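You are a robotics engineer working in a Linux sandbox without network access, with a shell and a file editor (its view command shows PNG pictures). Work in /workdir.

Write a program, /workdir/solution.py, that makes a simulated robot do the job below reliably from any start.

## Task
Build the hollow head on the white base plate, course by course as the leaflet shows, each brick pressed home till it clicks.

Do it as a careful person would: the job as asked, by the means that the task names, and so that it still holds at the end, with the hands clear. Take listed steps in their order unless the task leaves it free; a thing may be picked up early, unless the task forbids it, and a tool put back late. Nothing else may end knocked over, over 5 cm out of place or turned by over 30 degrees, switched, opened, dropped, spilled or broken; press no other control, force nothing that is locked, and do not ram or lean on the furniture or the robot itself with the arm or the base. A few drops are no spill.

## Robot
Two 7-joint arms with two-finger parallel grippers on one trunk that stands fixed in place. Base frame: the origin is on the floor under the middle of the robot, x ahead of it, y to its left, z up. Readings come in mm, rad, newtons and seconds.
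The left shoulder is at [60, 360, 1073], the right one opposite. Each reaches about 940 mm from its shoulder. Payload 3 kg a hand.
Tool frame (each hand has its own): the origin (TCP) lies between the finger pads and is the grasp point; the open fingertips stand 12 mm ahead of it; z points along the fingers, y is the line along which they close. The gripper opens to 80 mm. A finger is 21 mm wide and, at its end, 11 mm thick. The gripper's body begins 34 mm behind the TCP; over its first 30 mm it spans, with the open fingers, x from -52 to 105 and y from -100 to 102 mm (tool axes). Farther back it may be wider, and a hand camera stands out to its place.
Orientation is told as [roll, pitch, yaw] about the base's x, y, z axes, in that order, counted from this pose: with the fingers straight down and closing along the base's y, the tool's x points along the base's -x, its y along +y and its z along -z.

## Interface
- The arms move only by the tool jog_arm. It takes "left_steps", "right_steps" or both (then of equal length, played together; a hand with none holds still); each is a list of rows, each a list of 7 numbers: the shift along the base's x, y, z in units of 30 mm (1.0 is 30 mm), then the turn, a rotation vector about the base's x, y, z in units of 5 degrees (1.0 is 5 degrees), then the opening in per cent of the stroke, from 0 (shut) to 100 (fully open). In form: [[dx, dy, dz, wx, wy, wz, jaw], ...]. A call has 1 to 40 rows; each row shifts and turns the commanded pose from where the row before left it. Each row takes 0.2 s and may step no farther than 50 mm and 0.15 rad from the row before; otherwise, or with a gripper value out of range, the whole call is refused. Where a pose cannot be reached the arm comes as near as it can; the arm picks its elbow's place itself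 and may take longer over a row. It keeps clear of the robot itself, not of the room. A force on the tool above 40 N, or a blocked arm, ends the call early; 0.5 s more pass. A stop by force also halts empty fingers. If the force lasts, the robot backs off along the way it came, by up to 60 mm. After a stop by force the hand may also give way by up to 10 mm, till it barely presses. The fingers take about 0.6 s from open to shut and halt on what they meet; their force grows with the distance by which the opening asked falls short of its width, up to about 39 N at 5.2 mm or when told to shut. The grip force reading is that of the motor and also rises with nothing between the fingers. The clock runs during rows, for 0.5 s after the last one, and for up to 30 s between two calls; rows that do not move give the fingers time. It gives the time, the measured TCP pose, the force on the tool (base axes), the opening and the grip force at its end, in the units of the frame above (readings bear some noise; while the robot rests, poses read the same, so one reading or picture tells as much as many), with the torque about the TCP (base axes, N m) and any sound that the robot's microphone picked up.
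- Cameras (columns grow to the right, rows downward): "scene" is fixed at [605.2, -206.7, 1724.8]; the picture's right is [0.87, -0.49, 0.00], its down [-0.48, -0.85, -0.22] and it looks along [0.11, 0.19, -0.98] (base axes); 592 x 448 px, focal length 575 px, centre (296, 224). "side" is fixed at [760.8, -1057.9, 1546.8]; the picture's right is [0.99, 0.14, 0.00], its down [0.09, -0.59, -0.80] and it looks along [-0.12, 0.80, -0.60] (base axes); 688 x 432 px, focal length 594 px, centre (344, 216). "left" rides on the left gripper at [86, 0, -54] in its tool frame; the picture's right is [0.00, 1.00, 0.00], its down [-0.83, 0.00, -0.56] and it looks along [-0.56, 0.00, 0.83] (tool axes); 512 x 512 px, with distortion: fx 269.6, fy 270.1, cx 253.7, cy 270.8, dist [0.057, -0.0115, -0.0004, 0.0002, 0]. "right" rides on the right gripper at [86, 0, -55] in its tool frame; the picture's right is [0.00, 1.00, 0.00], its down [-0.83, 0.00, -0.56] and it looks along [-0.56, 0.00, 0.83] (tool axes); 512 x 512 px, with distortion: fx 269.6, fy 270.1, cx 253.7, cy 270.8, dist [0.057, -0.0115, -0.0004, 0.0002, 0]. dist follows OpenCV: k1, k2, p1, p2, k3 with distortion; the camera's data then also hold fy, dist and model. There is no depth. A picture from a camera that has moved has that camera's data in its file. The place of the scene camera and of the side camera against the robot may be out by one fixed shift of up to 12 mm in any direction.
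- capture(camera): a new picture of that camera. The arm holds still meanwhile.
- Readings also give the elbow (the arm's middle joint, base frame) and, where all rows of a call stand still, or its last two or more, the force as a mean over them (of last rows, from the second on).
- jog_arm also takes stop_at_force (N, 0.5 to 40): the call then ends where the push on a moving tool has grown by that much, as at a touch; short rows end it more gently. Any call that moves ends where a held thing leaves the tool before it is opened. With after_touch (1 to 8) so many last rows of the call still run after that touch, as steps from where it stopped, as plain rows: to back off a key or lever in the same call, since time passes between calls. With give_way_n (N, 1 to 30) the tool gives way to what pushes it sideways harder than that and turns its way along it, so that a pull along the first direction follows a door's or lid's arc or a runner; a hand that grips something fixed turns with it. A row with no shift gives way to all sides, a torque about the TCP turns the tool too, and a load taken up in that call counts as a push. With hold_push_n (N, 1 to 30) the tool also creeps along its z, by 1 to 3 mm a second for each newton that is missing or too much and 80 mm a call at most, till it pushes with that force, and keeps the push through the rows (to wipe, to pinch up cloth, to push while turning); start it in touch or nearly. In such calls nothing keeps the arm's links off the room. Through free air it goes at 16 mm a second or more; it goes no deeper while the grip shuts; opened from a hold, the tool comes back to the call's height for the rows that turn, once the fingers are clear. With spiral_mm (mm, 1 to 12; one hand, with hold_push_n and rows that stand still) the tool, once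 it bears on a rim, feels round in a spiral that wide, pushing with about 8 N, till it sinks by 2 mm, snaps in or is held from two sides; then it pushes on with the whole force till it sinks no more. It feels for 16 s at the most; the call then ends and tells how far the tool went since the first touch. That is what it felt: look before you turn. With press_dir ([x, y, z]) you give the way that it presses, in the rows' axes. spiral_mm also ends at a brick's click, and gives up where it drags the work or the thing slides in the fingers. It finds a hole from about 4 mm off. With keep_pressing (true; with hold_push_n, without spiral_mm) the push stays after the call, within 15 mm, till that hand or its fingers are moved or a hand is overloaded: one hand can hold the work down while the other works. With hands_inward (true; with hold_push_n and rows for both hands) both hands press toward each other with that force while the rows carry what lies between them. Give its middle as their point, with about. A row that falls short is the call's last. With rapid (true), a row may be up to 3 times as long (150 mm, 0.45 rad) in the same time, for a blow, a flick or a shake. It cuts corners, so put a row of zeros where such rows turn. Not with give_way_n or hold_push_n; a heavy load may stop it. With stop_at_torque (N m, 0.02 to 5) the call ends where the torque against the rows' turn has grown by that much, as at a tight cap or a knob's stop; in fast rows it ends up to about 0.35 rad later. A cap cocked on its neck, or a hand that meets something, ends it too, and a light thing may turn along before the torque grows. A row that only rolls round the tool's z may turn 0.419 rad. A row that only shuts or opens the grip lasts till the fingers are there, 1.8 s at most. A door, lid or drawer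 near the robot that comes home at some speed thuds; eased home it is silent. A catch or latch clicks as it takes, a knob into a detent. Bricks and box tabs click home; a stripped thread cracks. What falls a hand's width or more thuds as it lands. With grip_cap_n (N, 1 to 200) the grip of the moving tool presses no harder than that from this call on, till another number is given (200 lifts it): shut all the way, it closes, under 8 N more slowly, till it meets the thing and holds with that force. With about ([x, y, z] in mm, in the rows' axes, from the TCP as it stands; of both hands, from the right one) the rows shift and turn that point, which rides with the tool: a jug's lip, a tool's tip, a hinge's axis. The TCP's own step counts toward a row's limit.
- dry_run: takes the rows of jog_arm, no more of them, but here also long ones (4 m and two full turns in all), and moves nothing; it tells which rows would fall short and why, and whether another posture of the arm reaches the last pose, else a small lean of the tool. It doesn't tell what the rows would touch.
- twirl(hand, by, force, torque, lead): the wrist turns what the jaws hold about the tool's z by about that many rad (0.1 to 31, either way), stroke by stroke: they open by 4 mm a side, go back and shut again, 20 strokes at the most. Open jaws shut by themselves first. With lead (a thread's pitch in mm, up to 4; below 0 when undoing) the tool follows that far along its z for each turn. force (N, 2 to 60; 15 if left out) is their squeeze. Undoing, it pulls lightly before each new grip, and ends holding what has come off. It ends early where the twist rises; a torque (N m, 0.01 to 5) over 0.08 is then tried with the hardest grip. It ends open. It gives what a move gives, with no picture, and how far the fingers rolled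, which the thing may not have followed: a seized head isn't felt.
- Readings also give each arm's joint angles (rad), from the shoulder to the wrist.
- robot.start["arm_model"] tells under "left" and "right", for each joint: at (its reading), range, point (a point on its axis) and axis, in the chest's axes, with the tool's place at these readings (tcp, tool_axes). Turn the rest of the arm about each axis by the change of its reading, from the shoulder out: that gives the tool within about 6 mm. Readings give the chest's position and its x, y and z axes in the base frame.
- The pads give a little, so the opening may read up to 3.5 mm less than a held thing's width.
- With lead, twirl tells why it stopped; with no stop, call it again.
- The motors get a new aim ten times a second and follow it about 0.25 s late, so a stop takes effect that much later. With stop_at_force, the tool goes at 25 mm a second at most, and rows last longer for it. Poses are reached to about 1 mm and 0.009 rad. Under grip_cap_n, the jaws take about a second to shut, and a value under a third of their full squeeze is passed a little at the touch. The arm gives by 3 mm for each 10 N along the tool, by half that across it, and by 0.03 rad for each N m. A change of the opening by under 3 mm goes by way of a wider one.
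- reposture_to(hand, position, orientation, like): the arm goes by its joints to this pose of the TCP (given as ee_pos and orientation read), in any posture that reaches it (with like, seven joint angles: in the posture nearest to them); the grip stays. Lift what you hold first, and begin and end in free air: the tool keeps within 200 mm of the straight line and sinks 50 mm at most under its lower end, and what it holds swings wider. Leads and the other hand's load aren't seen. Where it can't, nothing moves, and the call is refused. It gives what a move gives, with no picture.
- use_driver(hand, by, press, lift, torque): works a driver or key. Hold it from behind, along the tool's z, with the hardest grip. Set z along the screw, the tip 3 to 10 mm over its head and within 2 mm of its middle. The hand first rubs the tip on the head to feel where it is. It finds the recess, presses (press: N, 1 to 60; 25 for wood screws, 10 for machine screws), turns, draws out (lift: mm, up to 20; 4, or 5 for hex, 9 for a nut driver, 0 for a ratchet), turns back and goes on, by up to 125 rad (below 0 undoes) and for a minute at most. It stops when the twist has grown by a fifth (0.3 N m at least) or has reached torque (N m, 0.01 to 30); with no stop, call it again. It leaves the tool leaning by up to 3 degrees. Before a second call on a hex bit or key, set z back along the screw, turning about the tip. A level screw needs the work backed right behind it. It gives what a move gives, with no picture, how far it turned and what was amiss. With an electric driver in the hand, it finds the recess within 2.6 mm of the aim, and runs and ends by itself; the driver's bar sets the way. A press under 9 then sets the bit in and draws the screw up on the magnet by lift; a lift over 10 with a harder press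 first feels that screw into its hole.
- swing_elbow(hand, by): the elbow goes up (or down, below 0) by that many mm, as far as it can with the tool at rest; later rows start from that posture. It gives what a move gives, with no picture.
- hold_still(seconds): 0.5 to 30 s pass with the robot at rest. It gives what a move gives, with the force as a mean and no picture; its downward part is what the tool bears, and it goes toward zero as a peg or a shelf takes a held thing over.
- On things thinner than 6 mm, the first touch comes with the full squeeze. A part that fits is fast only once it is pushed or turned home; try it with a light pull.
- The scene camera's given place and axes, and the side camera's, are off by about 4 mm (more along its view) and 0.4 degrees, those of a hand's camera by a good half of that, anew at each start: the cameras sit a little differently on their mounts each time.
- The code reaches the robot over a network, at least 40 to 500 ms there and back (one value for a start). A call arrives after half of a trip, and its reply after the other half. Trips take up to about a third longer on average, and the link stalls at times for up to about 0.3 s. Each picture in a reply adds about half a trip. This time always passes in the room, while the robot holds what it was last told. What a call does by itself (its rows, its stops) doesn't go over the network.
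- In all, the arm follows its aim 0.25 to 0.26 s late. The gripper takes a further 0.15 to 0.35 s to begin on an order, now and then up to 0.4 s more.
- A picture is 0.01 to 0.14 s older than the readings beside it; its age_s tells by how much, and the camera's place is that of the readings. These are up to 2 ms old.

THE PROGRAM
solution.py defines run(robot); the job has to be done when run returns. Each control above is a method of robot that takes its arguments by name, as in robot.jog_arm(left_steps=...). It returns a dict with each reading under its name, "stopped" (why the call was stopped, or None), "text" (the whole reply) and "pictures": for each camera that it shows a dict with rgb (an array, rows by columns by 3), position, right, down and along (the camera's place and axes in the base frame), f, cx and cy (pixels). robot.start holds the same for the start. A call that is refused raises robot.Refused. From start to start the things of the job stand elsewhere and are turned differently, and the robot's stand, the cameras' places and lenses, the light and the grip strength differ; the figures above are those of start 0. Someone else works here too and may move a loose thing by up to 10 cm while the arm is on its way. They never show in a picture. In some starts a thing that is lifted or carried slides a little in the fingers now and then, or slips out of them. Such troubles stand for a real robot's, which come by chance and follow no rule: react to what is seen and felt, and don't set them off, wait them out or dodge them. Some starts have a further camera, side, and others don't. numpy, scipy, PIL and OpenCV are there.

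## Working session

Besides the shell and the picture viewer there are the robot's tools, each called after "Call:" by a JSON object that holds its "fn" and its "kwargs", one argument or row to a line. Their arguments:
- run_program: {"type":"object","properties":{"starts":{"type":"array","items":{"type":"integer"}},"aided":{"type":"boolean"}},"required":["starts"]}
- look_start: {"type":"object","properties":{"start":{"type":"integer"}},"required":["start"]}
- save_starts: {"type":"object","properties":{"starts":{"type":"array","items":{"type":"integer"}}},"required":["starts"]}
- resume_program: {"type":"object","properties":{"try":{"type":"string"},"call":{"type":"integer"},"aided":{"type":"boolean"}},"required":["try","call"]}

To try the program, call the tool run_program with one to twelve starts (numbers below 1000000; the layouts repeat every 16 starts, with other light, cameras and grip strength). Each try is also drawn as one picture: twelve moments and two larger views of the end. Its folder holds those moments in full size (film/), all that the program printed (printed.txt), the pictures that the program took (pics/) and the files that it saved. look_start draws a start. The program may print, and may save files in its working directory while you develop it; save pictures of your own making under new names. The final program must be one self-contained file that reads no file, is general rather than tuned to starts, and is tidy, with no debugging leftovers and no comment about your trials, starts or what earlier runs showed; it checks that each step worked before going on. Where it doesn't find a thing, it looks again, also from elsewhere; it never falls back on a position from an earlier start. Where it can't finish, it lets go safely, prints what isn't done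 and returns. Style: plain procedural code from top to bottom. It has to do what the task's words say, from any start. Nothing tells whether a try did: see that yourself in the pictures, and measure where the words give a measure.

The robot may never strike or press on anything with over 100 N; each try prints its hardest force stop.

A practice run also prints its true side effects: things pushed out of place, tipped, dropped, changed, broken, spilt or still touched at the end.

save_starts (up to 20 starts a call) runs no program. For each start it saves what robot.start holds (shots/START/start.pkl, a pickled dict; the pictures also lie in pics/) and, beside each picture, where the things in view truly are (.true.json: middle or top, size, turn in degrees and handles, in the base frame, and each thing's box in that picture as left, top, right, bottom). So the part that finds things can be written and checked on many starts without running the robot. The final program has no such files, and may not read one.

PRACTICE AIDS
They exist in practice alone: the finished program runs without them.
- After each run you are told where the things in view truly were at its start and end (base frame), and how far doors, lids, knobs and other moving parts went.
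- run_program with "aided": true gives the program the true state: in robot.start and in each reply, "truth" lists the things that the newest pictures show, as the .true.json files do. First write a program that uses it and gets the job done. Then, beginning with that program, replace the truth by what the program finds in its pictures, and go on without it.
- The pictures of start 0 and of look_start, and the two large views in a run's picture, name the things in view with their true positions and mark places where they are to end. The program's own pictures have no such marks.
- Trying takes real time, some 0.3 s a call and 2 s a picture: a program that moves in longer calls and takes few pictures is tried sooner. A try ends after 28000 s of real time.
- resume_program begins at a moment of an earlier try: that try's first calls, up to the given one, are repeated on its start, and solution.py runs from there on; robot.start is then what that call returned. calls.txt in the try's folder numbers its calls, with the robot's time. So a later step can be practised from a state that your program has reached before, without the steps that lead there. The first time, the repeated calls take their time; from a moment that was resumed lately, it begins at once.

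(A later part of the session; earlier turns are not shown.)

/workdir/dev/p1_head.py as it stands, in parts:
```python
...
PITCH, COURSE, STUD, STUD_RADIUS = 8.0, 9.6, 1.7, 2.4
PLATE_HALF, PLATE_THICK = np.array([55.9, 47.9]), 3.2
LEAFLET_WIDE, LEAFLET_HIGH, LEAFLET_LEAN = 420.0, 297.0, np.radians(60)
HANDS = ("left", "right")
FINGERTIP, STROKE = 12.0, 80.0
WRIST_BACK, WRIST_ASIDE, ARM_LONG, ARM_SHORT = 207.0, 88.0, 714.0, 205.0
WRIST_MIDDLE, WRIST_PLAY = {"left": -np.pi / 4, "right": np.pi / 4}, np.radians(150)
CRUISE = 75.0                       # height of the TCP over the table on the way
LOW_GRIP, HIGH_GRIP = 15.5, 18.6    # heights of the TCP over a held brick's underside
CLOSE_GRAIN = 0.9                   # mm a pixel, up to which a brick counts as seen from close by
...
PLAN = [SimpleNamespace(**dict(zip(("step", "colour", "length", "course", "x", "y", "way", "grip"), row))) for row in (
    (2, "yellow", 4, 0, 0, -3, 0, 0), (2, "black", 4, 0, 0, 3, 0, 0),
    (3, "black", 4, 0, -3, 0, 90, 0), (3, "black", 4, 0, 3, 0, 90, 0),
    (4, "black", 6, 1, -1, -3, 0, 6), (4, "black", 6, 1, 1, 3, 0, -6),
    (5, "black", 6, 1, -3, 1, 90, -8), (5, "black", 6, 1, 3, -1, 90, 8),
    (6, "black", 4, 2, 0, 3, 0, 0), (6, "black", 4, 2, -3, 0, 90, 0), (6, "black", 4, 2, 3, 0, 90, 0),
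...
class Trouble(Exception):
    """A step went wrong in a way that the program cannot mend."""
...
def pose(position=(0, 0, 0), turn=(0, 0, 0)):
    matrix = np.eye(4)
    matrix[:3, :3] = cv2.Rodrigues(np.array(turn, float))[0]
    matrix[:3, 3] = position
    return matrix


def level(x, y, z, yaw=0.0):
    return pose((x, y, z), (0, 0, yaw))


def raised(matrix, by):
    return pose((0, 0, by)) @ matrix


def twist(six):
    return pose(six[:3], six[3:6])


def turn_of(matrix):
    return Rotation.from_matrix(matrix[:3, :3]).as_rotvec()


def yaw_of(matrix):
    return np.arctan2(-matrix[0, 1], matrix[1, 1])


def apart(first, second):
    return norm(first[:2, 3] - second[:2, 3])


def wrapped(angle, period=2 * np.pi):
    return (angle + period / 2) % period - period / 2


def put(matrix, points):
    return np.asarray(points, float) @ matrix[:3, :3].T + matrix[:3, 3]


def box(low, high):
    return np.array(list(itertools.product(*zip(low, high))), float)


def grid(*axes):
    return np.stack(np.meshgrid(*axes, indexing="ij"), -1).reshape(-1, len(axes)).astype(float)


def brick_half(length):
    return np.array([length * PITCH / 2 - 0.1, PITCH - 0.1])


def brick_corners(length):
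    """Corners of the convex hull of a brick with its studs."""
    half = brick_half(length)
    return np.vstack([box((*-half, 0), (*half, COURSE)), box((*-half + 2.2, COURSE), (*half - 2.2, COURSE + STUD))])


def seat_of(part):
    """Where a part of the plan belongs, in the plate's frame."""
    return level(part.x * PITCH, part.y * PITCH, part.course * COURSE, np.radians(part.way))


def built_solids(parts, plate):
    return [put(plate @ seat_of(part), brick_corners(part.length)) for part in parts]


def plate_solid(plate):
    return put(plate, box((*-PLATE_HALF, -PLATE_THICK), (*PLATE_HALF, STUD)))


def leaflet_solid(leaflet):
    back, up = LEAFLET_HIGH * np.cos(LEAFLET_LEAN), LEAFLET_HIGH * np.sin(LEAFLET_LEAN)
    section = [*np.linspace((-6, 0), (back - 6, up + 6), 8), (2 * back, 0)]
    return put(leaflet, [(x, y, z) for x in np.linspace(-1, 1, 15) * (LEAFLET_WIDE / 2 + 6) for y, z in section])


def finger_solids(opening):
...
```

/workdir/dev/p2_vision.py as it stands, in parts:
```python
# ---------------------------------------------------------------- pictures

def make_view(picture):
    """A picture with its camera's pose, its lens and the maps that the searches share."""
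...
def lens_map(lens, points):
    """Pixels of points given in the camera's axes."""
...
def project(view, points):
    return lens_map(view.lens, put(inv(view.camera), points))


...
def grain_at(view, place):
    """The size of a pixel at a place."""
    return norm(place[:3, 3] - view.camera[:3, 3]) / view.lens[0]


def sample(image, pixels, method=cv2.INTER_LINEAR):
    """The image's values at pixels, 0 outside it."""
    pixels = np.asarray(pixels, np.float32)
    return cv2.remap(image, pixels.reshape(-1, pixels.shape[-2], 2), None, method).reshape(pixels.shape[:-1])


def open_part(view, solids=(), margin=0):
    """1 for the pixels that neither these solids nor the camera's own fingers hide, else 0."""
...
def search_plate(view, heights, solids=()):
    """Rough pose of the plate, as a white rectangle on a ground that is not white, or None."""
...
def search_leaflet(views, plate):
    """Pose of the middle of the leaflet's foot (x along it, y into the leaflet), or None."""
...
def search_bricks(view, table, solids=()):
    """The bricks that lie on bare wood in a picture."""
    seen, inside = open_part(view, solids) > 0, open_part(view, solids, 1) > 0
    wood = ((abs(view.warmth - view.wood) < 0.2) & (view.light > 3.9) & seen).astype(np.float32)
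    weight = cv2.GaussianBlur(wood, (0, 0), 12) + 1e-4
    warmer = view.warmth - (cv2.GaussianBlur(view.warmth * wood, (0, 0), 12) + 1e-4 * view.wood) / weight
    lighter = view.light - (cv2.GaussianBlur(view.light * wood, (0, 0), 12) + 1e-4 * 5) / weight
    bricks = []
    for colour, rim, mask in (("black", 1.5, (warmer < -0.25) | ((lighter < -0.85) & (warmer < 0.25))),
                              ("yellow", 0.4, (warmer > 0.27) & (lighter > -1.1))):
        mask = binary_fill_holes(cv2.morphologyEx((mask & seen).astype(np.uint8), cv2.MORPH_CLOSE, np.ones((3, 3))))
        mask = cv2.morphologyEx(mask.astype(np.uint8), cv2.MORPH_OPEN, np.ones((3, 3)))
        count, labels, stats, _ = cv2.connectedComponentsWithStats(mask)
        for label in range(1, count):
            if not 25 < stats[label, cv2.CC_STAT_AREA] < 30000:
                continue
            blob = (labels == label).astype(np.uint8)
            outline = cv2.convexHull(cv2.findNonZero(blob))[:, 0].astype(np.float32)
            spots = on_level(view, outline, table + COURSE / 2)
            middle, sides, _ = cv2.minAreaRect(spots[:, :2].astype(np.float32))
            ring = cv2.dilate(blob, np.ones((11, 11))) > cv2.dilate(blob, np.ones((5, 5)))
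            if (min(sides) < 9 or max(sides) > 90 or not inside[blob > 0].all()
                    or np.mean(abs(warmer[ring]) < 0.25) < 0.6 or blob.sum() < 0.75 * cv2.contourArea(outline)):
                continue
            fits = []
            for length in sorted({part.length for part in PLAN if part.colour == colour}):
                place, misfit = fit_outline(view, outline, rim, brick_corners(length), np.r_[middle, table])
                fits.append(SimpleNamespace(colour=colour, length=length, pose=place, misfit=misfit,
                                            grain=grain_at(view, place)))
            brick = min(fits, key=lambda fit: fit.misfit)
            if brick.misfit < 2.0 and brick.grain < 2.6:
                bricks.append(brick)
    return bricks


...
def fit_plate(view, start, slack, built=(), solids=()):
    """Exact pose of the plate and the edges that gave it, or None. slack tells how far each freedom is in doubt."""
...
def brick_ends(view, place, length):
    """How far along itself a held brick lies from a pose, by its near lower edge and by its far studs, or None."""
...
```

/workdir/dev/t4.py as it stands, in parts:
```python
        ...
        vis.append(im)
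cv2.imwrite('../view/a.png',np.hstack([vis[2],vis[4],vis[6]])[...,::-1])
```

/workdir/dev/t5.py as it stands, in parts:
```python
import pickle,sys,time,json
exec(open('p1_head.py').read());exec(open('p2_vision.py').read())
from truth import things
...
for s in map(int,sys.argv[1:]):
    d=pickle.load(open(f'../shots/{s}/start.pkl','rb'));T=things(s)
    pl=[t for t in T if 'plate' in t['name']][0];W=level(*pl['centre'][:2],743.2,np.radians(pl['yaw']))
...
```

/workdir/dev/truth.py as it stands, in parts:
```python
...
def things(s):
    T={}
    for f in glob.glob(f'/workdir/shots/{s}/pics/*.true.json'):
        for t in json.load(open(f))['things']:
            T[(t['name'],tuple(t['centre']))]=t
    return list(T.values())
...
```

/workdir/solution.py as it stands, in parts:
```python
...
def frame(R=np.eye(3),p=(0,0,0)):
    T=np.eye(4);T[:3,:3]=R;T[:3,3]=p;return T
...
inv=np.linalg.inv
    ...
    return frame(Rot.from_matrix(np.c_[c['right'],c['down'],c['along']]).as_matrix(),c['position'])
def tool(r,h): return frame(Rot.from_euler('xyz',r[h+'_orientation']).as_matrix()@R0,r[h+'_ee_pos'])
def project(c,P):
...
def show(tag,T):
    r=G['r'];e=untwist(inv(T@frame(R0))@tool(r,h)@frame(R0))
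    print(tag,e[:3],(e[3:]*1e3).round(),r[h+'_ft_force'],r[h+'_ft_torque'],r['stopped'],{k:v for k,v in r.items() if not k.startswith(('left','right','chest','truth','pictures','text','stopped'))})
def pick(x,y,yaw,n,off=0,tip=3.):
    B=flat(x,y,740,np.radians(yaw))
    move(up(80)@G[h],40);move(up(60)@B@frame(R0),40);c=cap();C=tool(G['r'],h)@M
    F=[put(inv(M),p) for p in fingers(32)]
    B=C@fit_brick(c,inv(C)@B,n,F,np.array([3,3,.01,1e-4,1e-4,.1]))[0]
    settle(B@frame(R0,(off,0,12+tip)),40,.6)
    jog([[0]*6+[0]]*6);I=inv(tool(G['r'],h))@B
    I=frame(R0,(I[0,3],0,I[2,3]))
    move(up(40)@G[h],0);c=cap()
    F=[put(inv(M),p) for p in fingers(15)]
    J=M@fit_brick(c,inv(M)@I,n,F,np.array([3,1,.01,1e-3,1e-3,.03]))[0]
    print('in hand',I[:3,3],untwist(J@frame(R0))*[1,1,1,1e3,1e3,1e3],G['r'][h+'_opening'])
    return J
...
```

```bash
cd /workdir/dev; cat > t6.py <<'E'
import pickle,sys
exec(open('p1_head.py').read());exec(open('p2_vision.py').read())
from truth import things
out=[]
for s,c in [(0,'right'),(2,'right'),(6,'scene')]:
    d=pickle.load(open(f'../shots/{s}/start.pkl','rb'));p=d['pictures'][c];view=make_view(p);T=things(s)
    pl=[t for t in T if 'plate' in t['name']][0];W=level(*pl['centre'][:2],743.2,np.radians(pl['yaw']))
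    Lf=search_leaflet([make_view(d['pictures']['scene'])],W)
    im=p['rgb'].copy()
    for b in search_bricks(view,740,[leaflet_solid(Lf)]): cv2.polylines(im,[cv2.convexHull(project(view,put(b.pose,brick_corners(b.length))).round().astype('i'))],True,(255,0,0))
    cv2.polylines(im,[cv2.convexHull(project(view,leaflet_solid(Lf)).round().astype('i'))],True,(0,0,255))
    out.append(np.pad(im,((0,512-len(im)),(0,0),(0,0)))[...,::-1])
cv2.imwrite('../view/a.png',np.hstack(out))
E
python3 t6.py
```

```text
(no output)
```

View /workdir/view/a.png

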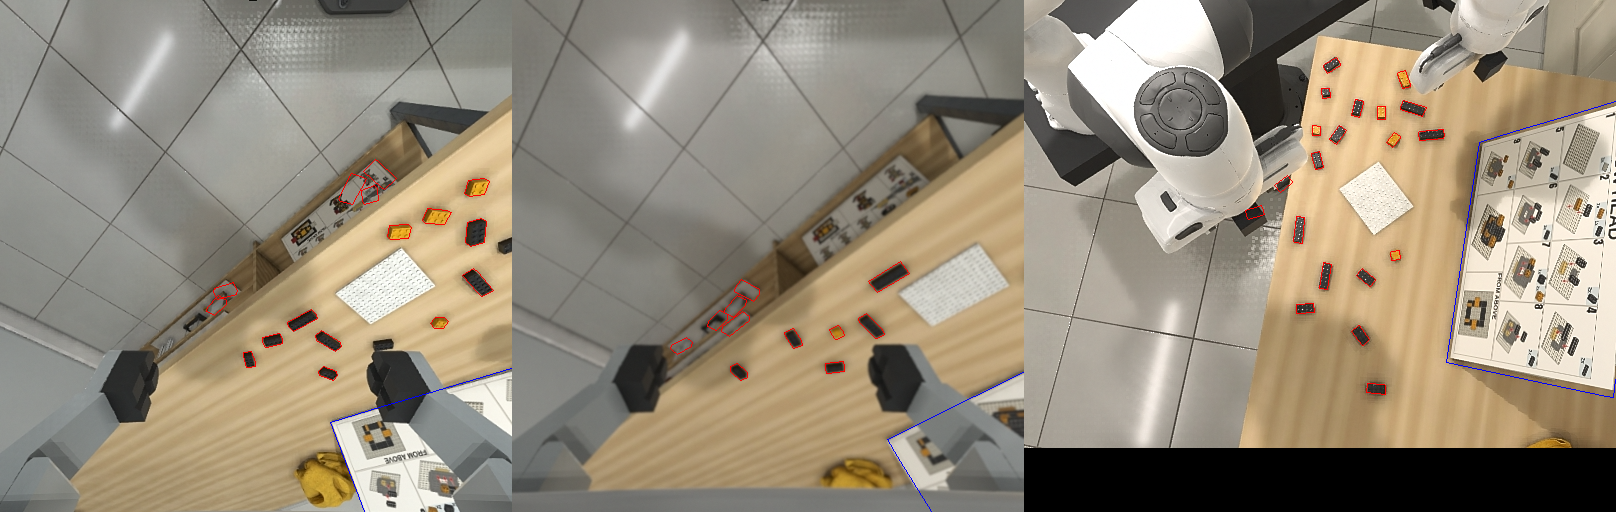

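```bash
cd /workdir/dev; python3 - <<'E'
s=open('p2_vision.py').read()
s=s.replace("""    bricks = []
    for colour, rim""","""    bare = (abs(view.warmth - view.wood) < 0.14) & (view.light > np.average(view.light, weights=wood + 1e-9) - 0.9)
    bricks = []
    for colour, rim""")
s=s.replace("np.mean(abs(warmer[ring]) < 0.25) < 0.6","bare[ring].mean() < 0.6")
s=s.replace("if brick.misfit < 2.0 and brick.grain < 2.6:","if brick.misfit < max(1.2, 1.4 / brick.grain) and brick.grain < 2.6:")
open('p2_vision.py','w').write(s)
E
python3 t5.py $(seq 0 15) | awk '{printf "%s\n",$0}' | cut -c1-150 | grep -v "^    left" | head -48
cat > p3_motion.py <<'E'
# ---------------------------------------------------------------- room for the hands

def box_gaps(points, place, half, low, high):
    """Distances of points from a box that stands on a pose; below 0 inside it."""
    local = put(inv(place), points)
    beyond = np.maximum((*-half, low) - local, local - (*half, high))
    return norm(beyond.clip(0), axis=1) + np.minimum(beyond.max(1), 0)


def thing_gaps(job, points, but=None):
    """Distances of points from the plate, the model and the loose bricks."""
    bricks = [(brick.pose, brick.length) for brick in job.loose if brick is not but]
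    bricks += [(job.plate @ seat_of(part), part.length) for part in job.built]
    return np.min([box_gaps(points, job.plate, PLATE_HALF, -PLATE_THICK, STUD)]
                  + [box_gaps(points, place, brick_half(length), 0, COURSE + STUD) for place, length in bricks], 0)


def leaflet_gap(job, points):
    if job.leaflet is None:
        return np.inf
    x, y, z = put(inv(job.leaflet), points).T
    sin, cos = np.sin(LEAFLET_LEAN), np.cos(LEAFLET_LEAN)
    return np.max([abs(x) - LEAFLET_WIDE / 2, z * cos - y * sin, z - LEAFLET_HIGH * sin, y - LEAFLET_HIGH], 0).min()


def bearing(job, hand, place):
    """The direction from the shoulder to a place."""
    x, y = place[:2, 3] - job.shoulder[hand][:2]
    return np.arctan2(y, x)


def wrist_turn(job, hand, place):
    """How far the last joint is from the middle of its range."""
    return wrapped(yaw_of(place) - bearing(job, hand, place) - WRIST_MIDDLE[hand])


def leeway(job, hand, place):
    """How far a hand's pose is from the limits of the arm and from the leaflet; below 0 where it won't do."""
    shoulder = job.shoulder[hand]
    inward = put(inv(place), shoulder)[:2]
    wrist = put(place, (*inward * WRIST_ASIDE / norm(inward), WRIST_BACK))
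    stretch = norm(wrist - shoulder)
    arm = np.vstack([put(place, grid([0], [0], (130, WRIST_BACK))), np.linspace(wrist, shoulder, 8)])
    return min(ARM_LONG - stretch, stretch - ARM_SHORT, 100 * (WRIST_PLAY - abs(wrist_turn(job, hand, place))),
               leaflet_gap(job, put(place, HAND_BODY)) - 10, leaflet_gap(job, arm) - 80)


def finger_room(job, place, opening, but):
    """How near a hand comes to the table and to the things on it, on its way down to a pose."""
    xs, inner = np.linspace(-10.5, 10.5, 5), opening / 2
    tip = grid(xs, inner + np.array([0, 5.5, 11]), (-FINGERTIP, -4, 4))
    shank = grid(xs, inner + np.array([11, 19, 27]), (8, 18, 28))
    points = put(place, np.vstack([tip, shank, tip * (1, -1, 1), shank * (1, -1, 1), HAND_BODY]))
    return min(thing_gaps(job, points, but).min(), points[:, 2].min() - job.table)


# ---------------------------------------------------------------- moving

def tool(job, hand):
    """A hand's measured pose."""
    return pose(job.reading[hand + "_ee_pos"], Rotation.from_euler("xyz", job.reading[hand + "_orientation"]).as_rotvec())


def force(job, hand):
    return np.array(job.reading.get(hand + "_mean force", job.reading[hand + "_ft_force"]))


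def jog(job, hand, steps, rests=0, **options):
    """Plays steps of shift and turn, then rests for some rows; tells whether nothing stopped them."""
    jaw = 100 * job.opening[hand] / STROKE
    rows = [[*step[:3] / 30, *np.degrees(step[3:]) / 5, jaw] for step in list(steps) + [np.zeros(6)] * rests]
    for first in range(0, len(rows), 40):
        job.reading = job.robot.jog_arm(**{hand + "_steps": np.array(rows[first:first + 40]).tolist()}, **options)
        job.clicks += "click" in str(job.reading.get("heard"))
        if job.reading["stopped"] or job.reading.get("heard"): print("   !", job.reading["stopped"], job.reading.get("heard"))  #DBG
        if job.reading["stopped"]:
            return False
    return True


def step_between(start, goal):
    return np.r_[goal[:3, 3] - start[:3, 3], turn_of(goal @ inv(start))]


def way_between(job, hand, start, goal, stride=40.0):
    """Poses on the straight way to a goal, turned the way round that the wrist allows."""
    ends = np.array([np.r_[place[:3, 3], bearing(job, hand, place) + WRIST_MIDDLE[hand] + wrist_turn(job, hand, place),
                           turn_of(level(0, 0, 0, -yaw_of(place)) @ place)] for place in (start, goal)])
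    change = ends[1] - ends[0]
    count = int(max(norm(change[:3]) / stride, norm(change[3:]) / 0.135)) + 1
    return [level(*state[:4]) @ pose(turn=state[4:]) for state in np.linspace(*ends, count + 1)[1:]]


def follow(job, hand, poses, rests=0, **options):
    """Moves through poses; tells whether the hand arrived."""
    steps = [step_between(*pair) for pair in zip([tool(job, hand)] + poses, poses)]
    free = jog(job, hand, steps, rests, **options)
    left = step_between(tool(job, hand), poses[-1])
    if norm(left[:3]) > 3 or norm(left[3:]) > 0.03: print("   short", left, job.reading["text"][-300:] if free else "")  #DBG
    return free and norm(left[:3]) < 5 and norm(left[3:]) < 0.05


def rise(job, hand, by):
    here = tool(job, hand)
    return follow(job, hand, way_between(job, hand, here, raised(here, by), 20))


def feel_to(job, hand, goal):
    """Goes slowly to a goal and stops at a touch; tells whether it arrived."""
    return follow(job, hand, way_between(job, hand, tool(job, hand), goal, 5), stop_at_force=6)


def travel(job, hand, goal):
    """Goes to a goal over the model and round the leaflet, and comes to rest; tells whether it arrived."""
    here = tool(job, hand)
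    start, end = (raised(place, max(job.table + CRUISE - place[2, 3], 0)) for place in (here, goal))
    needed = min(0, leeway(job, hand, start), leeway(job, hand, end)) - 2
    away = -job.leaflet[:3, 1] if job.leaflet is not None else np.zeros(3)
    for back, up, inward in sorted(itertools.product((0, 70, 150), (0, 110, 230), (0, 100)), key=sum):
        corners = [start]
        for place in (start, end) if back + up + inward else ():
            outward = level(0, 0, 0, bearing(job, hand, place))[:3, 0]
            height = max(job.table + CRUISE + up - place[2, 3], 0)
            corners.append(pose(back * away - inward * outward + (0, 0, height)) @ place)
        corners.append(end)
        legs = [way_between(job, hand, *pair) for pair in zip(corners, corners[1:])]
        if all(leeway(job, hand, place) > needed for leg in legs for place in leg):
            if len(legs) > 1: print("   detour", back, up, inward)  #DBG
            if start[2, 3] - here[2, 3] > 3:
                legs.insert(0, way_between(job, hand, here, start, 20))
            if end[2, 3] - goal[2, 3] > 3:
                legs.append(way_between(job, hand, end, goal, 20))
            return follow(job, hand, [place for leg in legs for place in leg + leg[-1:]], 1)
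    print("   no way", goal[:3, 3], needed)  #DBG
    return False


def settle(job, hand, goal, within):
    """Nudges the hand till it stands on a goal, which the arm alone reaches to about a millimetre."""
    for count in range(14):
        left = step_between(tool(job, hand), goal)
        if norm(left[:2]) < within + 0.02 * count and abs(left[2]) < 0.6 and norm(left[3:]) < 0.007:
            break
        if not jog(job, hand, [0.7 * left], 1):
            break
    print("   settled", count, left[:3], left[3:] * 1e3)  #DBG


def set_jaws(job, hand, opening):
    job.opening[hand] = opening
    jog(job, hand, [], 3)
    return job.reading[hand + "_opening"]


def park(job, hand):
    """Takes a hand up beside its shoulder, out of the other's way and out of the scene camera's view."""
    goal = pose(job.shoulder[hand] + (280, 130 if hand == "left" else -130, 40))
    if norm(step_between(tool(job, hand), goal)[:3]) > 10 and not travel(job, hand, goal):
        raise Trouble(f"the {hand} arm could not be moved out of the way")


def press(job, hand, most):
    """Pushes down by steps till a click or till this force, and eases off again; tells whether it clicked.

    An arm under load creeps away from its shoulder and would drag the plate, so the steps lean against that.
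    """
    clicks, start = job.clicks, tool(job, hand)
    outward = level(0, 0, 0, bearing(job, hand, start))[:2, 0]
    gone, felt = np.zeros(6), np.zeros(3)
    while job.clicks == clicks and felt[2] < most - 1.5 and gone[2] > -26:
        depth = min(3.0, 0.4 * (most - felt[2]))
        lean = 0.3 * depth * (-outward if felt[2] > 1.5 else -0.4 * outward)
        step = np.r_[lean + 0.15 * felt[:2], -depth, 0, 0, 0]
        free = jog(job, hand, [step / 2] * 2, 3)
        gone, felt = gone + step, force(job, hand)
        print("    press", gone[:3], put(inv(job.goal), tool(job, hand)[:3, 3]), step_between(job.goal, tool(job, hand))[3:] * 1e3, felt, round(felt[:2] @ outward, 1))  #DBG
        if not free:
            return job.clicks > clicks
    sunk = start[2, 3] - tool(job, hand)[2, 3]
    jog(job, hand, [-gone * max(1 + sunk / gone[2], 0) / 3] * 3, 2)
    print("    eased", put(inv(job.goal), tool(job, hand)[:3, 3]), force(job, hand))  #DBG
    return job.clicks > clicks


E
cat > p4_find.py <<'E'
# ---------------------------------------------------------------- finding things

def look(job, camera):
    view = make_view(job.robot.capture(camera=camera)["pictures"][camera])
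    if camera in HANDS:
        place = tool(job, camera)
        view.fingers = [put(place, solid) for solid in finger_solids(job.reading[camera + "_opening"])]
        if camera == job.hand and job.mount is not None:
            view.camera, view.lens = place @ job.mount, job.lens
    else:
        view.camera = pose(job.shifts.get(camera, (0, 0, 0))) @ view.camera
    return view


def fixed_cameras(job):
    return [camera for camera in ("scene", "side") if camera in job.robot.start["pictures"]]


def note_bricks(job, view):
    """Brings the list of loose bricks up to date with a picture."""
    solids = [plate_solid(job.plate), leaflet_solid(job.leaflet)] + built_solids(job.built, job.plate)
    seen = [brick for brick in search_bricks(view, job.table, solids) if apart(brick.pose, job.plate) < 600]
    clear = open_part(view, solids, 4)
    for old in list(job.loose):
        again = [brick for brick in seen
                 if brick.colour == old.colour and apart(brick.pose, old.pose) < 10 + 4 * max(old.grain, brick.grain)]
        grain = grain_at(view, old.pose)
        if again and grain > max(old.grain, CLOSE_GRAIN):
            seen = [brick for brick in seen if brick is not again[0]]
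        elif again or (grain < CLOSE_GRAIN and sample(clear, project(view, put(old.pose, brick_corners(old.length)))).all()):
            job.loose = [brick for brick in job.loose if brick is not old]
    job.loose += seen


def note_room(job, views):
    """Finds the leaflet in the fixed cameras' pictures, once the plate has shown how far each of them is out."""
    for camera, view in views.items():
        plate = search_plate(view, [job.plate[2, 3]])
        if plate is not None and apart(plate, job.plate) < 35:
            shift = job.plate[:3, 3] - plate[:3, 3]
            job.shifts[camera] = job.shifts.get(camera, 0) + shift
            view.camera = pose(shift) @ view.camera
    job.leaflet = search_leaflet(list(views.values()), job.plate)
    if job.leaflet is None:
        raise Trouble("the leaflet was not found")
    print("leaflet", job.leaflet[:3, 3], np.degrees(yaw_of(job.leaflet)).round(1), job.shifts)  #DBG


def set_plate(job, plate):
    """Takes a new pose of the plate, which looks the same half a turn round."""
    if job.plate is not None and abs(wrapped(yaw_of(plate) - yaw_of(job.plate))) > np.pi / 2:
        plate = plate @ level(0, 0, 0, np.pi)
    job.plate, job.table = plate, plate[2, 3] - PLATE_THICK


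def view_pose(job, ahead, height, yaw, tilt=0.0, aside=0.0):
    """A pose of the builder from which its camera sees the plate."""
    return level(*job.plate[:3, 3], yaw) @ pose(turn=(0, tilt, 0)) @ pose((ahead, aside, height))


def search_from(job, height, heights):
    """Looks for the plate with the builder's camera from well above where it was; gives the picture or None."""
    for turn in (0, 1.2, -1.2):
        place = view_pose(job, 10, height, bearing(job, job.hand, job.plate) + turn)
        if leeway(job, job.hand, place) > 0 and travel(job, job.hand, place):
            view = look(job, job.hand)
            plate = search_plate(view, heights)
            print("search plate", None if plate is None else (plate[:3, 3], np.degrees(yaw_of(plate))))  #DBG
            if plate is not None:
                set_plate(job, plate)
                return view
    return None


def adjust_camera(job, shots, mount, lens):
    """Fits the camera's place on the hand, its lens and the plate's pose to all pictures of the plate so far."""
    slack = np.r_[[3] * 3, [0.008] * 3, 0.015, 3, 3, [30] * 3, 0.3, 0.3, 0.3]

    def unpack(change):
        return (mount @ twist(change[:6]), lens + np.r_[lens[:2] * change[6], change[7:9], np.zeros(5)],
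                job.plate @ level(*change[9:13]))

    def misfit(change):
        new_mount, new_lens, plate = unpack(change)
        gaps = [((lens_map(new_lens, put(inv(place @ new_mount) @ plate, edges.points)) - edges.pixels)
                 * edges.across).sum(1) + np.where(edges.studs, *change[13:]) for place, edges in shots]
        return np.concatenate(gaps + [2 * change / slack])

    fit = least_squares(misfit, np.zeros(len(slack)), x_scale=slack)
    job.mount, job.lens, plate = unpack(fit.x)
    set_plate(job, plate)
    print("  adjust", fit.x[:3], fit.x[3:6] * 1e3, fit.x[6] * 100, fit.x[7:9], fit.x[13:], plate[:3, 3], np.degrees(yaw_of(plate)).round(2), fit.fun.std().round(3))  #DBG
    return fit.fun.std()


def calibrate(job):
    """Looks at the plate from several sides with the builder's camera; tells whether the pictures agree."""
    job.mount = None
    view = search_from(job, 150, job.plate[2, 3] + np.arange(-30, 31, 5))
    if view is None:
        return False
    mount, lens = inv(tool(job, job.hand)) @ view.camera, view.lens
    shots, facing = [], bearing(job, job.hand, job.plate)
    for ahead, height, turn, tilt in ((30, 110, 0, 0), (20, 80, 0, -20), (50, 72, -40, 0), (0, 35, -80, 0), (20, 80, -80, 20),
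                                      (20, 80, 0, 20), (0, 35, 20, 0), (50, 72, 80, 0), (20, 80, 80, -20)):
        place = view_pose(job, ahead, height, facing + np.radians(turn), np.radians(tilt))
        if leeway(job, job.hand, place) < 0 or not travel(job, job.hand, place):
            continue
        view = look(job, job.hand)
        edges = fit_plate(view, job.plate, np.array([5, 5, 5, 0.02, 0.02, 0.1]), solids=[leaflet_solid(job.leaflet)])
        if edges is None:
            continue
        shots.append((tool(job, job.hand), edges))
        if adjust_camera(job, shots, mount, lens) > 0.8:
            return False
    return len(shots) >= 4


def survey(job):
    """Finds the plate, the leaflet and the bricks, chooses the builder and calibrates its camera."""
    for _ in range(3):
        for hand in HANDS:
            park(job, hand)
        views = {camera: look(job, camera) for camera in fixed_cameras(job)}
        for view in itertools.chain(views.values(), (look(job, hand) for hand in HANDS)):
            plate = search_plate(view, job.shoulder["left"][2] - np.arange(180, 480, 25))
            if plate is not None:
                break
        else:
            continue
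        set_plate(job, plate)
        job.hand = min(HANDS, key=lambda hand: norm(plate[:2, 3] - job.shoulder[hand][:2]))
        if search_from(job, 310, plate[2, 3] + np.arange(-60, 61, 10)) is None:
            continue
        note_room(job, views)
        if calibrate(job):
            note_room(job, views)
            if job.plate[:3, 1] @ job.leaflet[:3, 1] < 0:
                job.plate = job.plate @ level(0, 0, 0, np.pi)
            note_bricks(job, views["scene"])
            job.ground = [put(job.plate, box((*-PLATE_HALF, 0), (*PLATE_HALF, 0)))] + [b.pose[:3, 3] for b in job.loose]
            return
    raise Trouble("the base plate was not found")


def sweep(job, wanted):
    """Searches for a brick with the fixed cameras, then with the hands' from places round the plate."""
    for hand in HANDS:
        park(job, hand)
    for camera in fixed_cameras(job):
        note_bricks(job, look(job, camera))
    if wanted():
        return
    for x, y in ((0, 0), (-170, 0), (-320, 0), (-240, 140), (0, 130), (240, 140), (320, 0), (170, 0)):
        spot = pose(put(level(*job.plate[:3, 3], yaw_of(job.leaflet)), (x, y, 0)))
        for hand, back in itertools.product(sorted(HANDS, key=lambda hand: hand != job.hand), (0, 70, 140)):
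            place = level(*spot[:3, 3], bearing(job, hand, spot)) @ pose((-back, 0, 160))
            if leeway(job, hand, place) > 0:
                if reach_with(job, hand, place):
                    note_bricks(job, look(job, hand))
                break
        if wanted():
            return


def reach_with(job, hand, goal):
    """Travels with one hand, once the other is out of the way."""
    park(job, HANDS[1 - HANDS.index(hand)])
    return travel(job, hand, goal)


E
cat > p5_build.py <<'E'
# ---------------------------------------------------------------- taking bricks

def build_grips(job, part, along, height):
    """The grips, with the fingers straight down and across the brick, from which a part can be set."""
    return [SimpleNamespace(hand=job.hand, width=2 * PITCH, spare=6, pose=level(0, 0, 0, turn) @ pose((along, 0, height)))
            for turn in np.arange(0, 6, np.pi / 2 if part.length == 2 else np.pi)]


def fetch_grips(job, length):
    """All grips that will do to carry a brick elsewhere, the surest first."""
    grips = []
    for hand, quarter, tilt, skew, shift in itertools.product(HANDS, range(4), (0, 12, -12, 22, 30, 37), (0, 18, -18), (0, 1, -1)):
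        wide, long = np.array((length, 2) if quarter % 2 else (2, length)) * PITCH
        lean, askew = np.radians(tilt), np.radians(skew)
        place = (level(0, 0, 0, quarter * np.pi / 2) @ level(shift * (long / 2 - 5), 0, 0, askew)
                 @ pose((0, 0, 3 + FINGERTIP * np.cos(lean) + 10.5 * abs(np.sin(lean))), (0, lean, 0)))
        cost = abs(tilt) + 2 * abs(skew) + 14 * abs(shift) + wide / 4 + 20 * (hand != job.hand)
        grips.append((cost, SimpleNamespace(hand=hand, width=wide + 22 * abs(np.sin(askew)), spare=0, pose=place)))
    return [grip for _, grip in sorted(grips, key=lambda pair: pair[0])]


def choose_grip(job, brick, grips):
    """The first grip for which there is reach and room, with the opening to go down with, or None."""
    for grip in grips:
        place = brick.pose @ grip.pose
        if min(leeway(job, grip.hand, raised(place, by)) for by in (0, CRUISE - LOW_GRIP)) > grip.spare:
            for play in (18, 12, 7):
                if finger_room(job, place, grip.width + play, brick) > (2.5 if play > 7 else 1):
                    return grip, grip.width + play
    return None


def holds(job, hand):
    return job.opening[hand] == 0 and job.reading[hand + "_opening"] > 6


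def pick(job, brick, grips):
    """Looks at a brick from close by, grips it and takes it off the list; gives the hand and the brick, or None."""
    for looks in range(4):
        choice = choose_grip(job, brick, sorted(grips, key=lambda grip: grip.spare and abs(wrapped(
            yaw_of(brick.pose @ grip.pose) - bearing(job, grip.hand, brick.pose)))))
        if choice is None:
            return None
        grip, opening = choice
        hand, place = grip.hand, brick.pose @ grip.pose
        above = raised(place, CRUISE - LOW_GRIP)
        off = step_between(tool(job, hand), above)
        job.opening[hand] = opening
        if looks and norm(off[:3]) < 20 and norm(off[3:]) < 0.6:
            break
        if not reach_with(job, hand, above):
            grips = [other for other in grips if other is not grip]
            continue
        job.loose = [other for other in job.loose if other is not brick]
        note_bricks(job, look(job, hand))
        same = [other for other in job.loose if (other.colour, other.length) == (brick.colour, brick.length)]
        nearest = min(same, key=lambda other: apart(other.pose, brick.pose), default=None)
        if nearest is None or apart(nearest.pose, brick.pose) > 30:
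            print("   not there")  #DBG
            return None
        brick = nearest
        print("  seen", brick.colour, brick.length, brick.pose[:2, 3], np.degrees(yaw_of(brick.pose)).round(1), round(brick.misfit, 2), "opening", opening)  #DBG
    else:
        return None
    if travel(job, hand, above) and feel_to(job, hand, place):
        settle(job, hand, place, 1.0)
        if grip.width - 11 < set_jaws(job, hand, 0) < grip.width + 3:
            job.loose = [other for other in job.loose if other is not brick]
            job.load = SimpleNamespace(hand=hand, brick=brick, pose=inv(tool(job, hand)) @ brick.pose)
            print("  gripped", job.reading[hand + "_opening"], job.reading[hand + "_grip_force"], job.load.pose[:3, 3])  #DBG
            return job.load
        print("  missed", job.reading[hand + "_opening"])  #DBG
        set_jaws(job, hand, opening)
    rise(job, hand, CRUISE - LOW_GRIP)
    return None


def free_spots(job, near):
    """Places on the table between the bricks and the plate, the roomy and near ones first."""
    outline = cv2.convexHull(np.vstack(job.ground)[:, :2].astype(np.float32))
    low, high = outline[:, 0].min(0), outline[:, 0].max(0)
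    spots = grid(np.arange(low[0], high[0], 12), np.arange(low[1], high[1], 12), [job.table])
    spots = spots[[cv2.pointPolygonTest(outline, tuple(spot[:2]), True) > 10 for spot in spots]]
    room = thing_gaps(job, spots)
    costs = norm(spots - near, axis=1) + 12 * (55 - room).clip(0)
    return [spots[index] for index in np.argsort(costs) if room[index] > 30]


def put_down(job):
    """Lays the held brick where the builder can take it."""
    hand, brick, held = job.load.hand, job.load.brick, job.load.pose
    opening = job.reading[hand + "_opening"] + 12
    here = tool(job, hand)
    facing = yaw_of(here @ held) - bearing(job, hand, here)
    grips = [build_grips(job, brick, along, LOW_GRIP) for along in (-8, 8)]
    failures = 0
    for spot, turn in itertools.product(free_spots(job, (here @ held)[:3, 3]), (0, 0.7, -0.7, 1.4, -1.4)):
        brick.pose = level(*spot, bearing(job, hand, pose(spot)) + facing + turn)
        place = brick.pose @ inv(held)
        if (min(leeway(job, hand, raised(place, by)) for by in (0, CRUISE - LOW_GRIP)) < 5
                or leeway(job, job.hand, level(*spot + (0, 0, LOW_GRIP), bearing(job, job.hand, brick.pose))) < 20
                or finger_room(job, place, opening, None) < 2 or not all(choose_grip(job, brick, some) for some in grips)):
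            continue
        print("  put down at", spot)  #DBG
        if travel(job, hand, raised(place, CRUISE - LOW_GRIP)) and holds(job, hand):
            feel_to(job, hand, raised(place, 0.3))
        failures += 1
        if tool(job, hand)[2, 3] - place[2, 3] < 8 or not holds(job, hand):
            if holds(job, hand):
                job.loose.append(brick)
            set_jaws(job, hand, opening)
            job.load = None
            rise(job, hand, max(job.table + CRUISE - tool(job, hand)[2, 3], 0))
            return
        if failures == 4:
            break
    raise Trouble("no place was found to put a brick down")


def candidates(job, part):
    """The loose bricks that may be the part, the likeliest first."""
    bricks = [brick for brick in job.loose if brick.colour == part.colour
              and (brick.length == part.length or brick.grain > CLOSE_GRAIN)]
    return sorted(bricks, key=lambda brick: (abs(brick.length - part.length), apart(brick.pose, job.plate)))


def take(job, part, along, height):
    """Gets a brick for a part into the builder's fingers, by way of a free spot if need be."""
    grips = build_grips(job, part, along, height)
    for _ in range(14):
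        if not any(brick.length == part.length for brick in candidates(job, part)) and not candidates(job, part):
            print("  sweep")  #DBG
            sweep(job, lambda: candidates(job, part))
        bricks = candidates(job, part)
        if not bricks:
            break
        right = [brick for brick in bricks if brick.length == part.length]
        ready = [brick for brick in right if choose_grip(job, brick, grips)]
        if ready:
            if pick(job, ready[0], grips):
                return
        elif choose_grip(job, bricks[0], fetch_grips(job, bricks[0].length)) is None:
            print("  no grip for", bricks[0].pose[:2, 3])  #DBG
            job.loose = [brick for brick in job.loose if brick is not bricks[0]]
        elif pick(job, bricks[0], fetch_grips(job, bricks[0].length)):
            put_down(job)
    raise Trouble(f"no {part.colour} 2 x {part.length} brick could be taken")


# ---------------------------------------------------------------- setting bricks

def neighbour_sides(job, part):
    """For each brick of its course that a part touches, the direction away from it in the plate's frame."""
    def half(other):
        return abs(seat_of(other)[:2, :2]) @ brick_half(other.length)

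    sides = []
    for other in job.built:
        offset = (seat_of(part) - seat_of(other))[:2, 3]
        gaps = abs(offset) - half(part) - half(other)
        if other.course == part.course and gaps.max() < 1:
            sides.append(np.sign(offset) * (gaps > 0))
    return sides


def measure_load(job):
    """Finds where the builder holds its brick; gives the look of the brick's ends, or None."""
    held = job.load.pose
    held = pose((held[0, 3], 0, held[2, 3]), (0, turn_of(held @ level(0, 0, 0, -yaw_of(held)))[1], 0))
    ends = brick_ends(look(job, job.hand), tool(job, job.hand) @ held, job.load.brick.length)
    print("  ends", ends)  #DBG
    if ends is None:
        return None
    job.load.pose = held @ pose((ends.mean(), 0, 0))
    return ends - ends.mean()


def sight(job, part, ends):
    """Measures the plate anew and checks the held brick; tells whether it still lies as it was gripped."""
    hand, plate_seen, doubts = job.hand, False, 0
    for ahead, aside in ((50, 0), (30, 35), (30, -35), (0, 0), (60, 30), (10, -20)):
        place = view_pose(job, ahead, CRUISE - PLATE_THICK, yaw_of(job.plate @ seat_of(part) @ inv(job.load.pose)), aside=aside)
        if leeway(job, hand, place) < 0 or not travel(job, hand, place):
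            if not holds(job, hand):
                return False
            continue
        view = look(job, hand)
        brick = tool(job, hand) @ job.load.pose
        solids = [put(brick, brick_corners(part.length)), leaflet_solid(job.leaflet)]
        edges = fit_plate(view, job.plate, np.array([5, 5, 0.1, 0.001, 0.001, 0.05]), job.built, solids)
        if edges is None:
            if search_from(job, 190, [job.plate[2, 3]]) is None:
                raise Trouble("the base plate is gone")
            continue
        job.plate = level(*edges.pose[:2, 3], job.plate[2, 3], yaw_of(edges.pose))
        now = brick_ends(view, brick, part.length)
        print("  plate", job.plate[:2, 3], np.degrees(yaw_of(job.plate)).round(2), "ends now", now, None if now is None else now - ends)  #DBG
        if now is not None and abs(np.diff(now - ends)) < 0.45 and abs(now - ends).max() < 0.6:
            job.load.pose = job.load.pose @ pose(((now - ends).mean(), 0, 0))
            return True
        doubts += 1
        if doubts == 2:
            break
    return False


def press_on_top(job, part):
    """Presses a brick that lies loose on its place with the shut fingertips; tells whether it clicked."""
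    hand = job.hand
    top = level(*(job.plate @ seat_of(part))[:3, 3] + (0, 0, COURSE + STUD + FINGERTIP), yaw_of(tool(job, hand)))
    job.goal = top  #DBG
    follow(job, hand, way_between(job, hand, tool(job, hand), raised(top, 8), 10))
    set_jaws(job, hand, 0)
    settle(job, hand, raised(top, 4), 0.7)
    return press(job, hand, 36)


def set_between(job, part, goal):
    """Feeds a brick, held by its top, into the gap between two others and presses it home from above."""
    hand, across = job.hand, job.plate[:3, 0]
    for offset in (0, 0.3, -0.3, 0.6, -0.6, 0.9, -0.9):
        place = pose(offset * across) @ goal
        settle(job, hand, raised(place, COURSE + 1.5), 0.2)
        jog(job, hand, [np.array([0, 0, -1.0, 0, 0, 0])] * 4, 3)
        print("    peck", offset, put(inv(goal), tool(job, hand)[:3, 3]), force(job, hand), job.reading[hand + "_ft_torque"])  #DBG
        if tool(job, hand)[2, 3] - goal[2, 3] < COURSE - 1.2:
            break
        jog(job, hand, [np.array([0, 0, 4.0, 0, 0, 0])], 1)
    else:
        return False
    feel_to(job, hand, raised(place, 3.2))
    print("    in", put(inv(goal), tool(job, hand)[:3, 3]), force(job, hand))  #DBG
    set_jaws(job, hand, 24)
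    job.load = None
    feel_to(job, hand, raised(place, -1))
    set_jaws(job, hand, 14.5)
    set_jaws(job, hand, 24)
    if press_on_top(job, part):
        return True
    raise Trouble("the brick between the eyes did not click")


def set_brick(job, part, sides):
    """Sets the held brick on its studs and presses it home; tells whether it clicked."""
    hand = job.hand
    goal = job.plate @ seat_of(part) @ inv(job.load.pose)
    job.goal = goal  #DBG
    away = job.plate[:3, :2] @ np.sign(sum(sides, np.zeros(2)))
    beside = pose(2.5 * away) @ goal
    if not travel(job, hand, raised(beside, job.table + CRUISE - goal[2, 3])):
        return False
    if sides and not away.any():
        return feel_to(job, hand, raised(goal, COURSE + 4)) and set_between(job, part, goal)
    if not feel_to(job, hand, raised(beside, 4.5)):
        return False
    settle(job, hand, raised(goal, 3.0), 0.3)
    if not holds(job, hand) or not press(job, hand, 37):
        return False
    set_jaws(job, hand, 22)
    job.load = None
    return True


def build(job, part):
    """Takes a brick for a part of the plan and sets it, with new tries where that fails."""
    hand, sides = job.hand, neighbour_sides(job, part)
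    height = HIGH_GRIP if sides and not sum(sides).any() else LOW_GRIP
    for _ in range(6):
        turn = max((0, np.pi), key=lambda turn: -abs(wrapped(yaw_of(job.plate @ seat_of(part)) + turn - bearing(job, hand, job.plate)))
                   + min(leeway(job, hand, job.plate @ seat_of(part) @ level(0, 0, LOW_GRIP, turn)), 0))
        take(job, part, part.grip * np.cos(turn), height)
        ends = measure_load(job)
        seat = SimpleNamespace(**{**vars(part), "way": part.way + np.degrees(turn)})
        for _ in range(3):
            if ends is None or not sight(job, seat, ends):
                break
            done = set_brick(job, seat, sides)
            rise(job, hand, job.table + CRUISE - tool(job, hand)[2, 3])
            if done:
                job.built.append(part)
                return
        if holds(job, hand):
            put_down(job)
        else:
            print("  lost it")  #DBG
            job.load = None
            set_jaws(job, hand, 40)
            note_bricks(job, look(job, hand))
    raise Trouble(f"a {part.colour} 2 x {part.length} brick would not click")


def run(robot):
    chest = pose(robot.start["chest position"])
    chest[:3, :3] = np.transpose(robot.start["chest axes"])
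    job = SimpleNamespace(
        robot=robot, reading=robot.start, clicks=0, opening=dict.fromkeys(HANDS, STROKE),
        shoulder={hand: put(chest, robot.start["arm_model"][hand]["point"][1]) for hand in HANDS},
        hand=None, mount=None, lens=None, shifts={}, plate=None, table=0.0, leaflet=None, ground=[],
        loose=[], built=[], load=None)
    DEV(job)  #DBG
    try:
        survey(job) if not job.built and job.mount is None else None
        for part in PLAN[len(job.built):]:
            MARK(job, part)  #DBG
            build(job, part)
    except (Trouble, robot.Refused) as trouble:
        print(f"Stopped: {trouble}.")
    try:
        if job.load:
            put_down(job)
        for hand in HANDS:
            park(job, hand)
    except (Trouble, robot.Refused) as trouble:
        print(f"While clearing away: {trouble}.")
    for part in PLAN[len(job.built):]:
        print(f"Not done: step {part.step}, {part.colour} 2 x {part.length} brick.")
    print(f"{len(job.built)} of {len(PLAN)} bricks are pressed home.")
E
python3 - <<'E'
s=open('/workdir/dev/p1_head.py').read()
s=s.rstrip('\n')+'''


HAND_BODY = np.vstack([grid(np.linspace(-36, 52, 8), np.linspace(-102, 102, 17), (34, 110)),
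                       grid(np.linspace(-105, -48, 6), np.linspace(-28, 28, 5), (34, 110))])


'''
open('/workdir/dev/p1_head.py','w').write(s)
E
cat > p9_dev.py <<'E'


import pickle, builtins, time
np.set_printoptions(linewidth=220, suppress=True, precision=2)
_lines = []
_out = open("dbg.txt", "w")


def print(*a):
    builtins.print(*a, file=_out, flush=True)
    if str(a[0]).startswith(("Stopped", "While", "Not done: step 9", "==S")) or "pressed home" in str(a[0]):
        builtins.print(*a)


class Counter:
    def __init__(self, robot):
        self._r, self.n = robot, 0

    def __getattr__(self, name):
        f = getattr(self._r, name)
        if name in ("start", "Refused"):
            return f

        def call(*a, **k):
            self.n += 1
            r = f(*a, **k)
            if name == "capture":
                _shots.append((self.n, k["camera"], {a: b for a, b in _job[0].reading.items() if a != "pictures"}, _job[0].mount, _job[0].lens))
                print("  picture", self.n, k["camera"])
            return r
        return call


_shots, _job = [], []


def DEV(job):
    _job.append(job)
    job.robot = Counter(job.robot)
    if RESUME:
        for k, v in pickle.loads(bytes.fromhex(RESUME)).items():
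            setattr(job, k, v)


def MARK(job, part):
    print("== part", len(job.built), part.colour, part.length, "call", job.robot.n, "t", job.reading["t"], "loose", len(job.loose), time.strftime("%H:%M:%S"))
    pickle.dump({k: v for k, v in vars(job).items() if k not in ("robot", "reading")}, open(f"state{len(job.built)}.pkl", "wb"))
    pickle.dump(_shots, open("shots.pkl", "wb"))
    if len(job.built) >= LIMIT:
        raise Trouble("limit")
E
cat > mk.py <<'E'
import sys,re
# mk.py final | dev [limit] [state.pkl]
src=''.join(open(f'/workdir/dev/{p}.py').read() for p in('p1_head','p2_vision','p3_motion','p4_find','p5_build'))
if sys.argv[1]=='final':
    src=''.join(l for l in src.splitlines(True) if '#DBG' not in l)
else:
    src+=open('/workdir/dev/p9_dev.py').read()
    src+=f"\n\nLIMIT = {sys.argv[2] if len(sys.argv)>2 else 99}\nRESUME = {open(sys.argv[3],'rb').read().hex() if len(sys.argv)>3 else ''!r}\n"
compile(src,'solution.py','exec')
open('/workdir/solution.py','w').write(src);print(len(src.splitlines()),'lines')
E
python3 mk.py dev 5
```

```text
0
    scene 15 [ 9.5 15.5  0.6] ['b4  0.6 g1.8', 'y3  0.6 g1.7', 'y3  0.5 g1.7'] 0.4
    right 9 [4.4 4.3 0.7] ['y3  0.5 g1.6', 'y3  0.2 g1.6'] 0.3
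1
    scene 15 [ 5.7 21.2  0.6] ['b4  0.6 g2.3', 'y3  0.6 g2.2', 'y2  0.5 g2.2'] 0.2
    right 8 [ 3.  11.7  0.7] [] 0.2
2
    scene 15 [12.  44.8  0.6] ['b4  0.4 g2.1', 'y3  0.5 g2.2', 'y3  0.6 g2.1'] 0.3
    right 6 [3.5 7.8 0.9] [] 0.2
3
    scene 14 [ 8.3 14.5  0.6] ['b4  0.5 g1.8', 'y3  0.4 g1.8', 'y3  0.5 g1.8'] 0.3
    right 7 [8.9 4.  0.7] [] 0.2
4
    scene 15 [12.7 32.   0.7] ['b4  0.5 g2.0', 'y3  0.4 g1.9', 'y3  0.5 g1.9'] 0.3
    right 7 [4.2 6.7 0.6] [] 0.1
5
    scene 14 [6.6 9.3 0.6] ['b4  0.4 g1.8', 'y3  0.4 g1.7', 'y3  0.5 g1.7'] 0.2
    right 8 [4.3 4.3 0.6] [] 0.1
6
    scene 15 [10.8 19.   0.6] ['b4  0.5 g2.1', 'y3  0.2 g2.1', 'y3  0.5 g2.0'] 0.3
    right 10 [3.6 8.  0.7] [] 0.2
7
    scene 14 [ 8.  41.8  0.8] ['b4  0.3 g1.8'] 0.3
    right 6 [2.2 4.8 0.8] [] 0.1
8
    scene 15 [7.8 3.8 0.6] ['b4  0.5 g1.9', 'y3  0.4 g1.8', 'y3  0.5 g1.8'] 0.3
    right 7 [ 2.8 16.3  0.6] ['y3  0.4 g1.6'] 0.2
9
    scene 15 [9.2 4.2 0.6] ['b4  0.4 g1.8', 'y3  0.4 g1.8', 'y3  0.3 g1.8'] 0.3
    right 9 [ 5.1 18.7  0.6] ['y3  0.6 g1.6', 'y3  0.5 g2.0'] 0.2
10
    scene 15 [ 2.5 21.2  0.9] ['b4  0.6 g1.7', 'y3  0.5 g1.7', 'y3  0.4 g1.6'] 0.3
    right 7 [4.6 8.5 0.7] [] 0.1
11
    scene 15 [14.8  5.2  0.5] ['b4  0.5 g1.7', 'y3  0.3 g1.9', 'y3  0.4 g1.8'] 0.3
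    right 7 [4.3 6.8 0.6] [] 0.1
12
    scene 13 [13.1  8.7  0.6] ['b4  0.7 g2.0', 'y3  0.4 g2.2', 'y3  0.5 g2.1'] 0.3
    right 7 [4.9 6.3 0.8] ['y3  0.5 g2.0'] 0.2
13
    scene 10 [19.8 32.5  0.7] ['b4  0.4 g2.0', 'b2  0.3 g1.9', 'y3  0.4 g1.9', 'y2  0.5 g1.9', 'y3  0.6 g1.9', 'y4  0.6 g1.9'] 0.2
    right 7 [5.  2.7 0.7] ['y3  0.7 g1.7'] 0.2
14
    scene 15 [15.4  9.3  0.7] ['b4  0.6 g1.7', 'y3  0.4 g1.8', 'y3  0.6 g1.7'] 0.3
    right 7 [3.6 4.3 0.6] [] 0.1
15
    scene 15 [15.   6.7  0.6] ['b4  0.3 g2.0', 'y3  0.4 g1.9', 'y3  0.5 g1.9'] 0.3
    right 6 [4.1 3.8 0.6] [] 0.1
1131 lines
```

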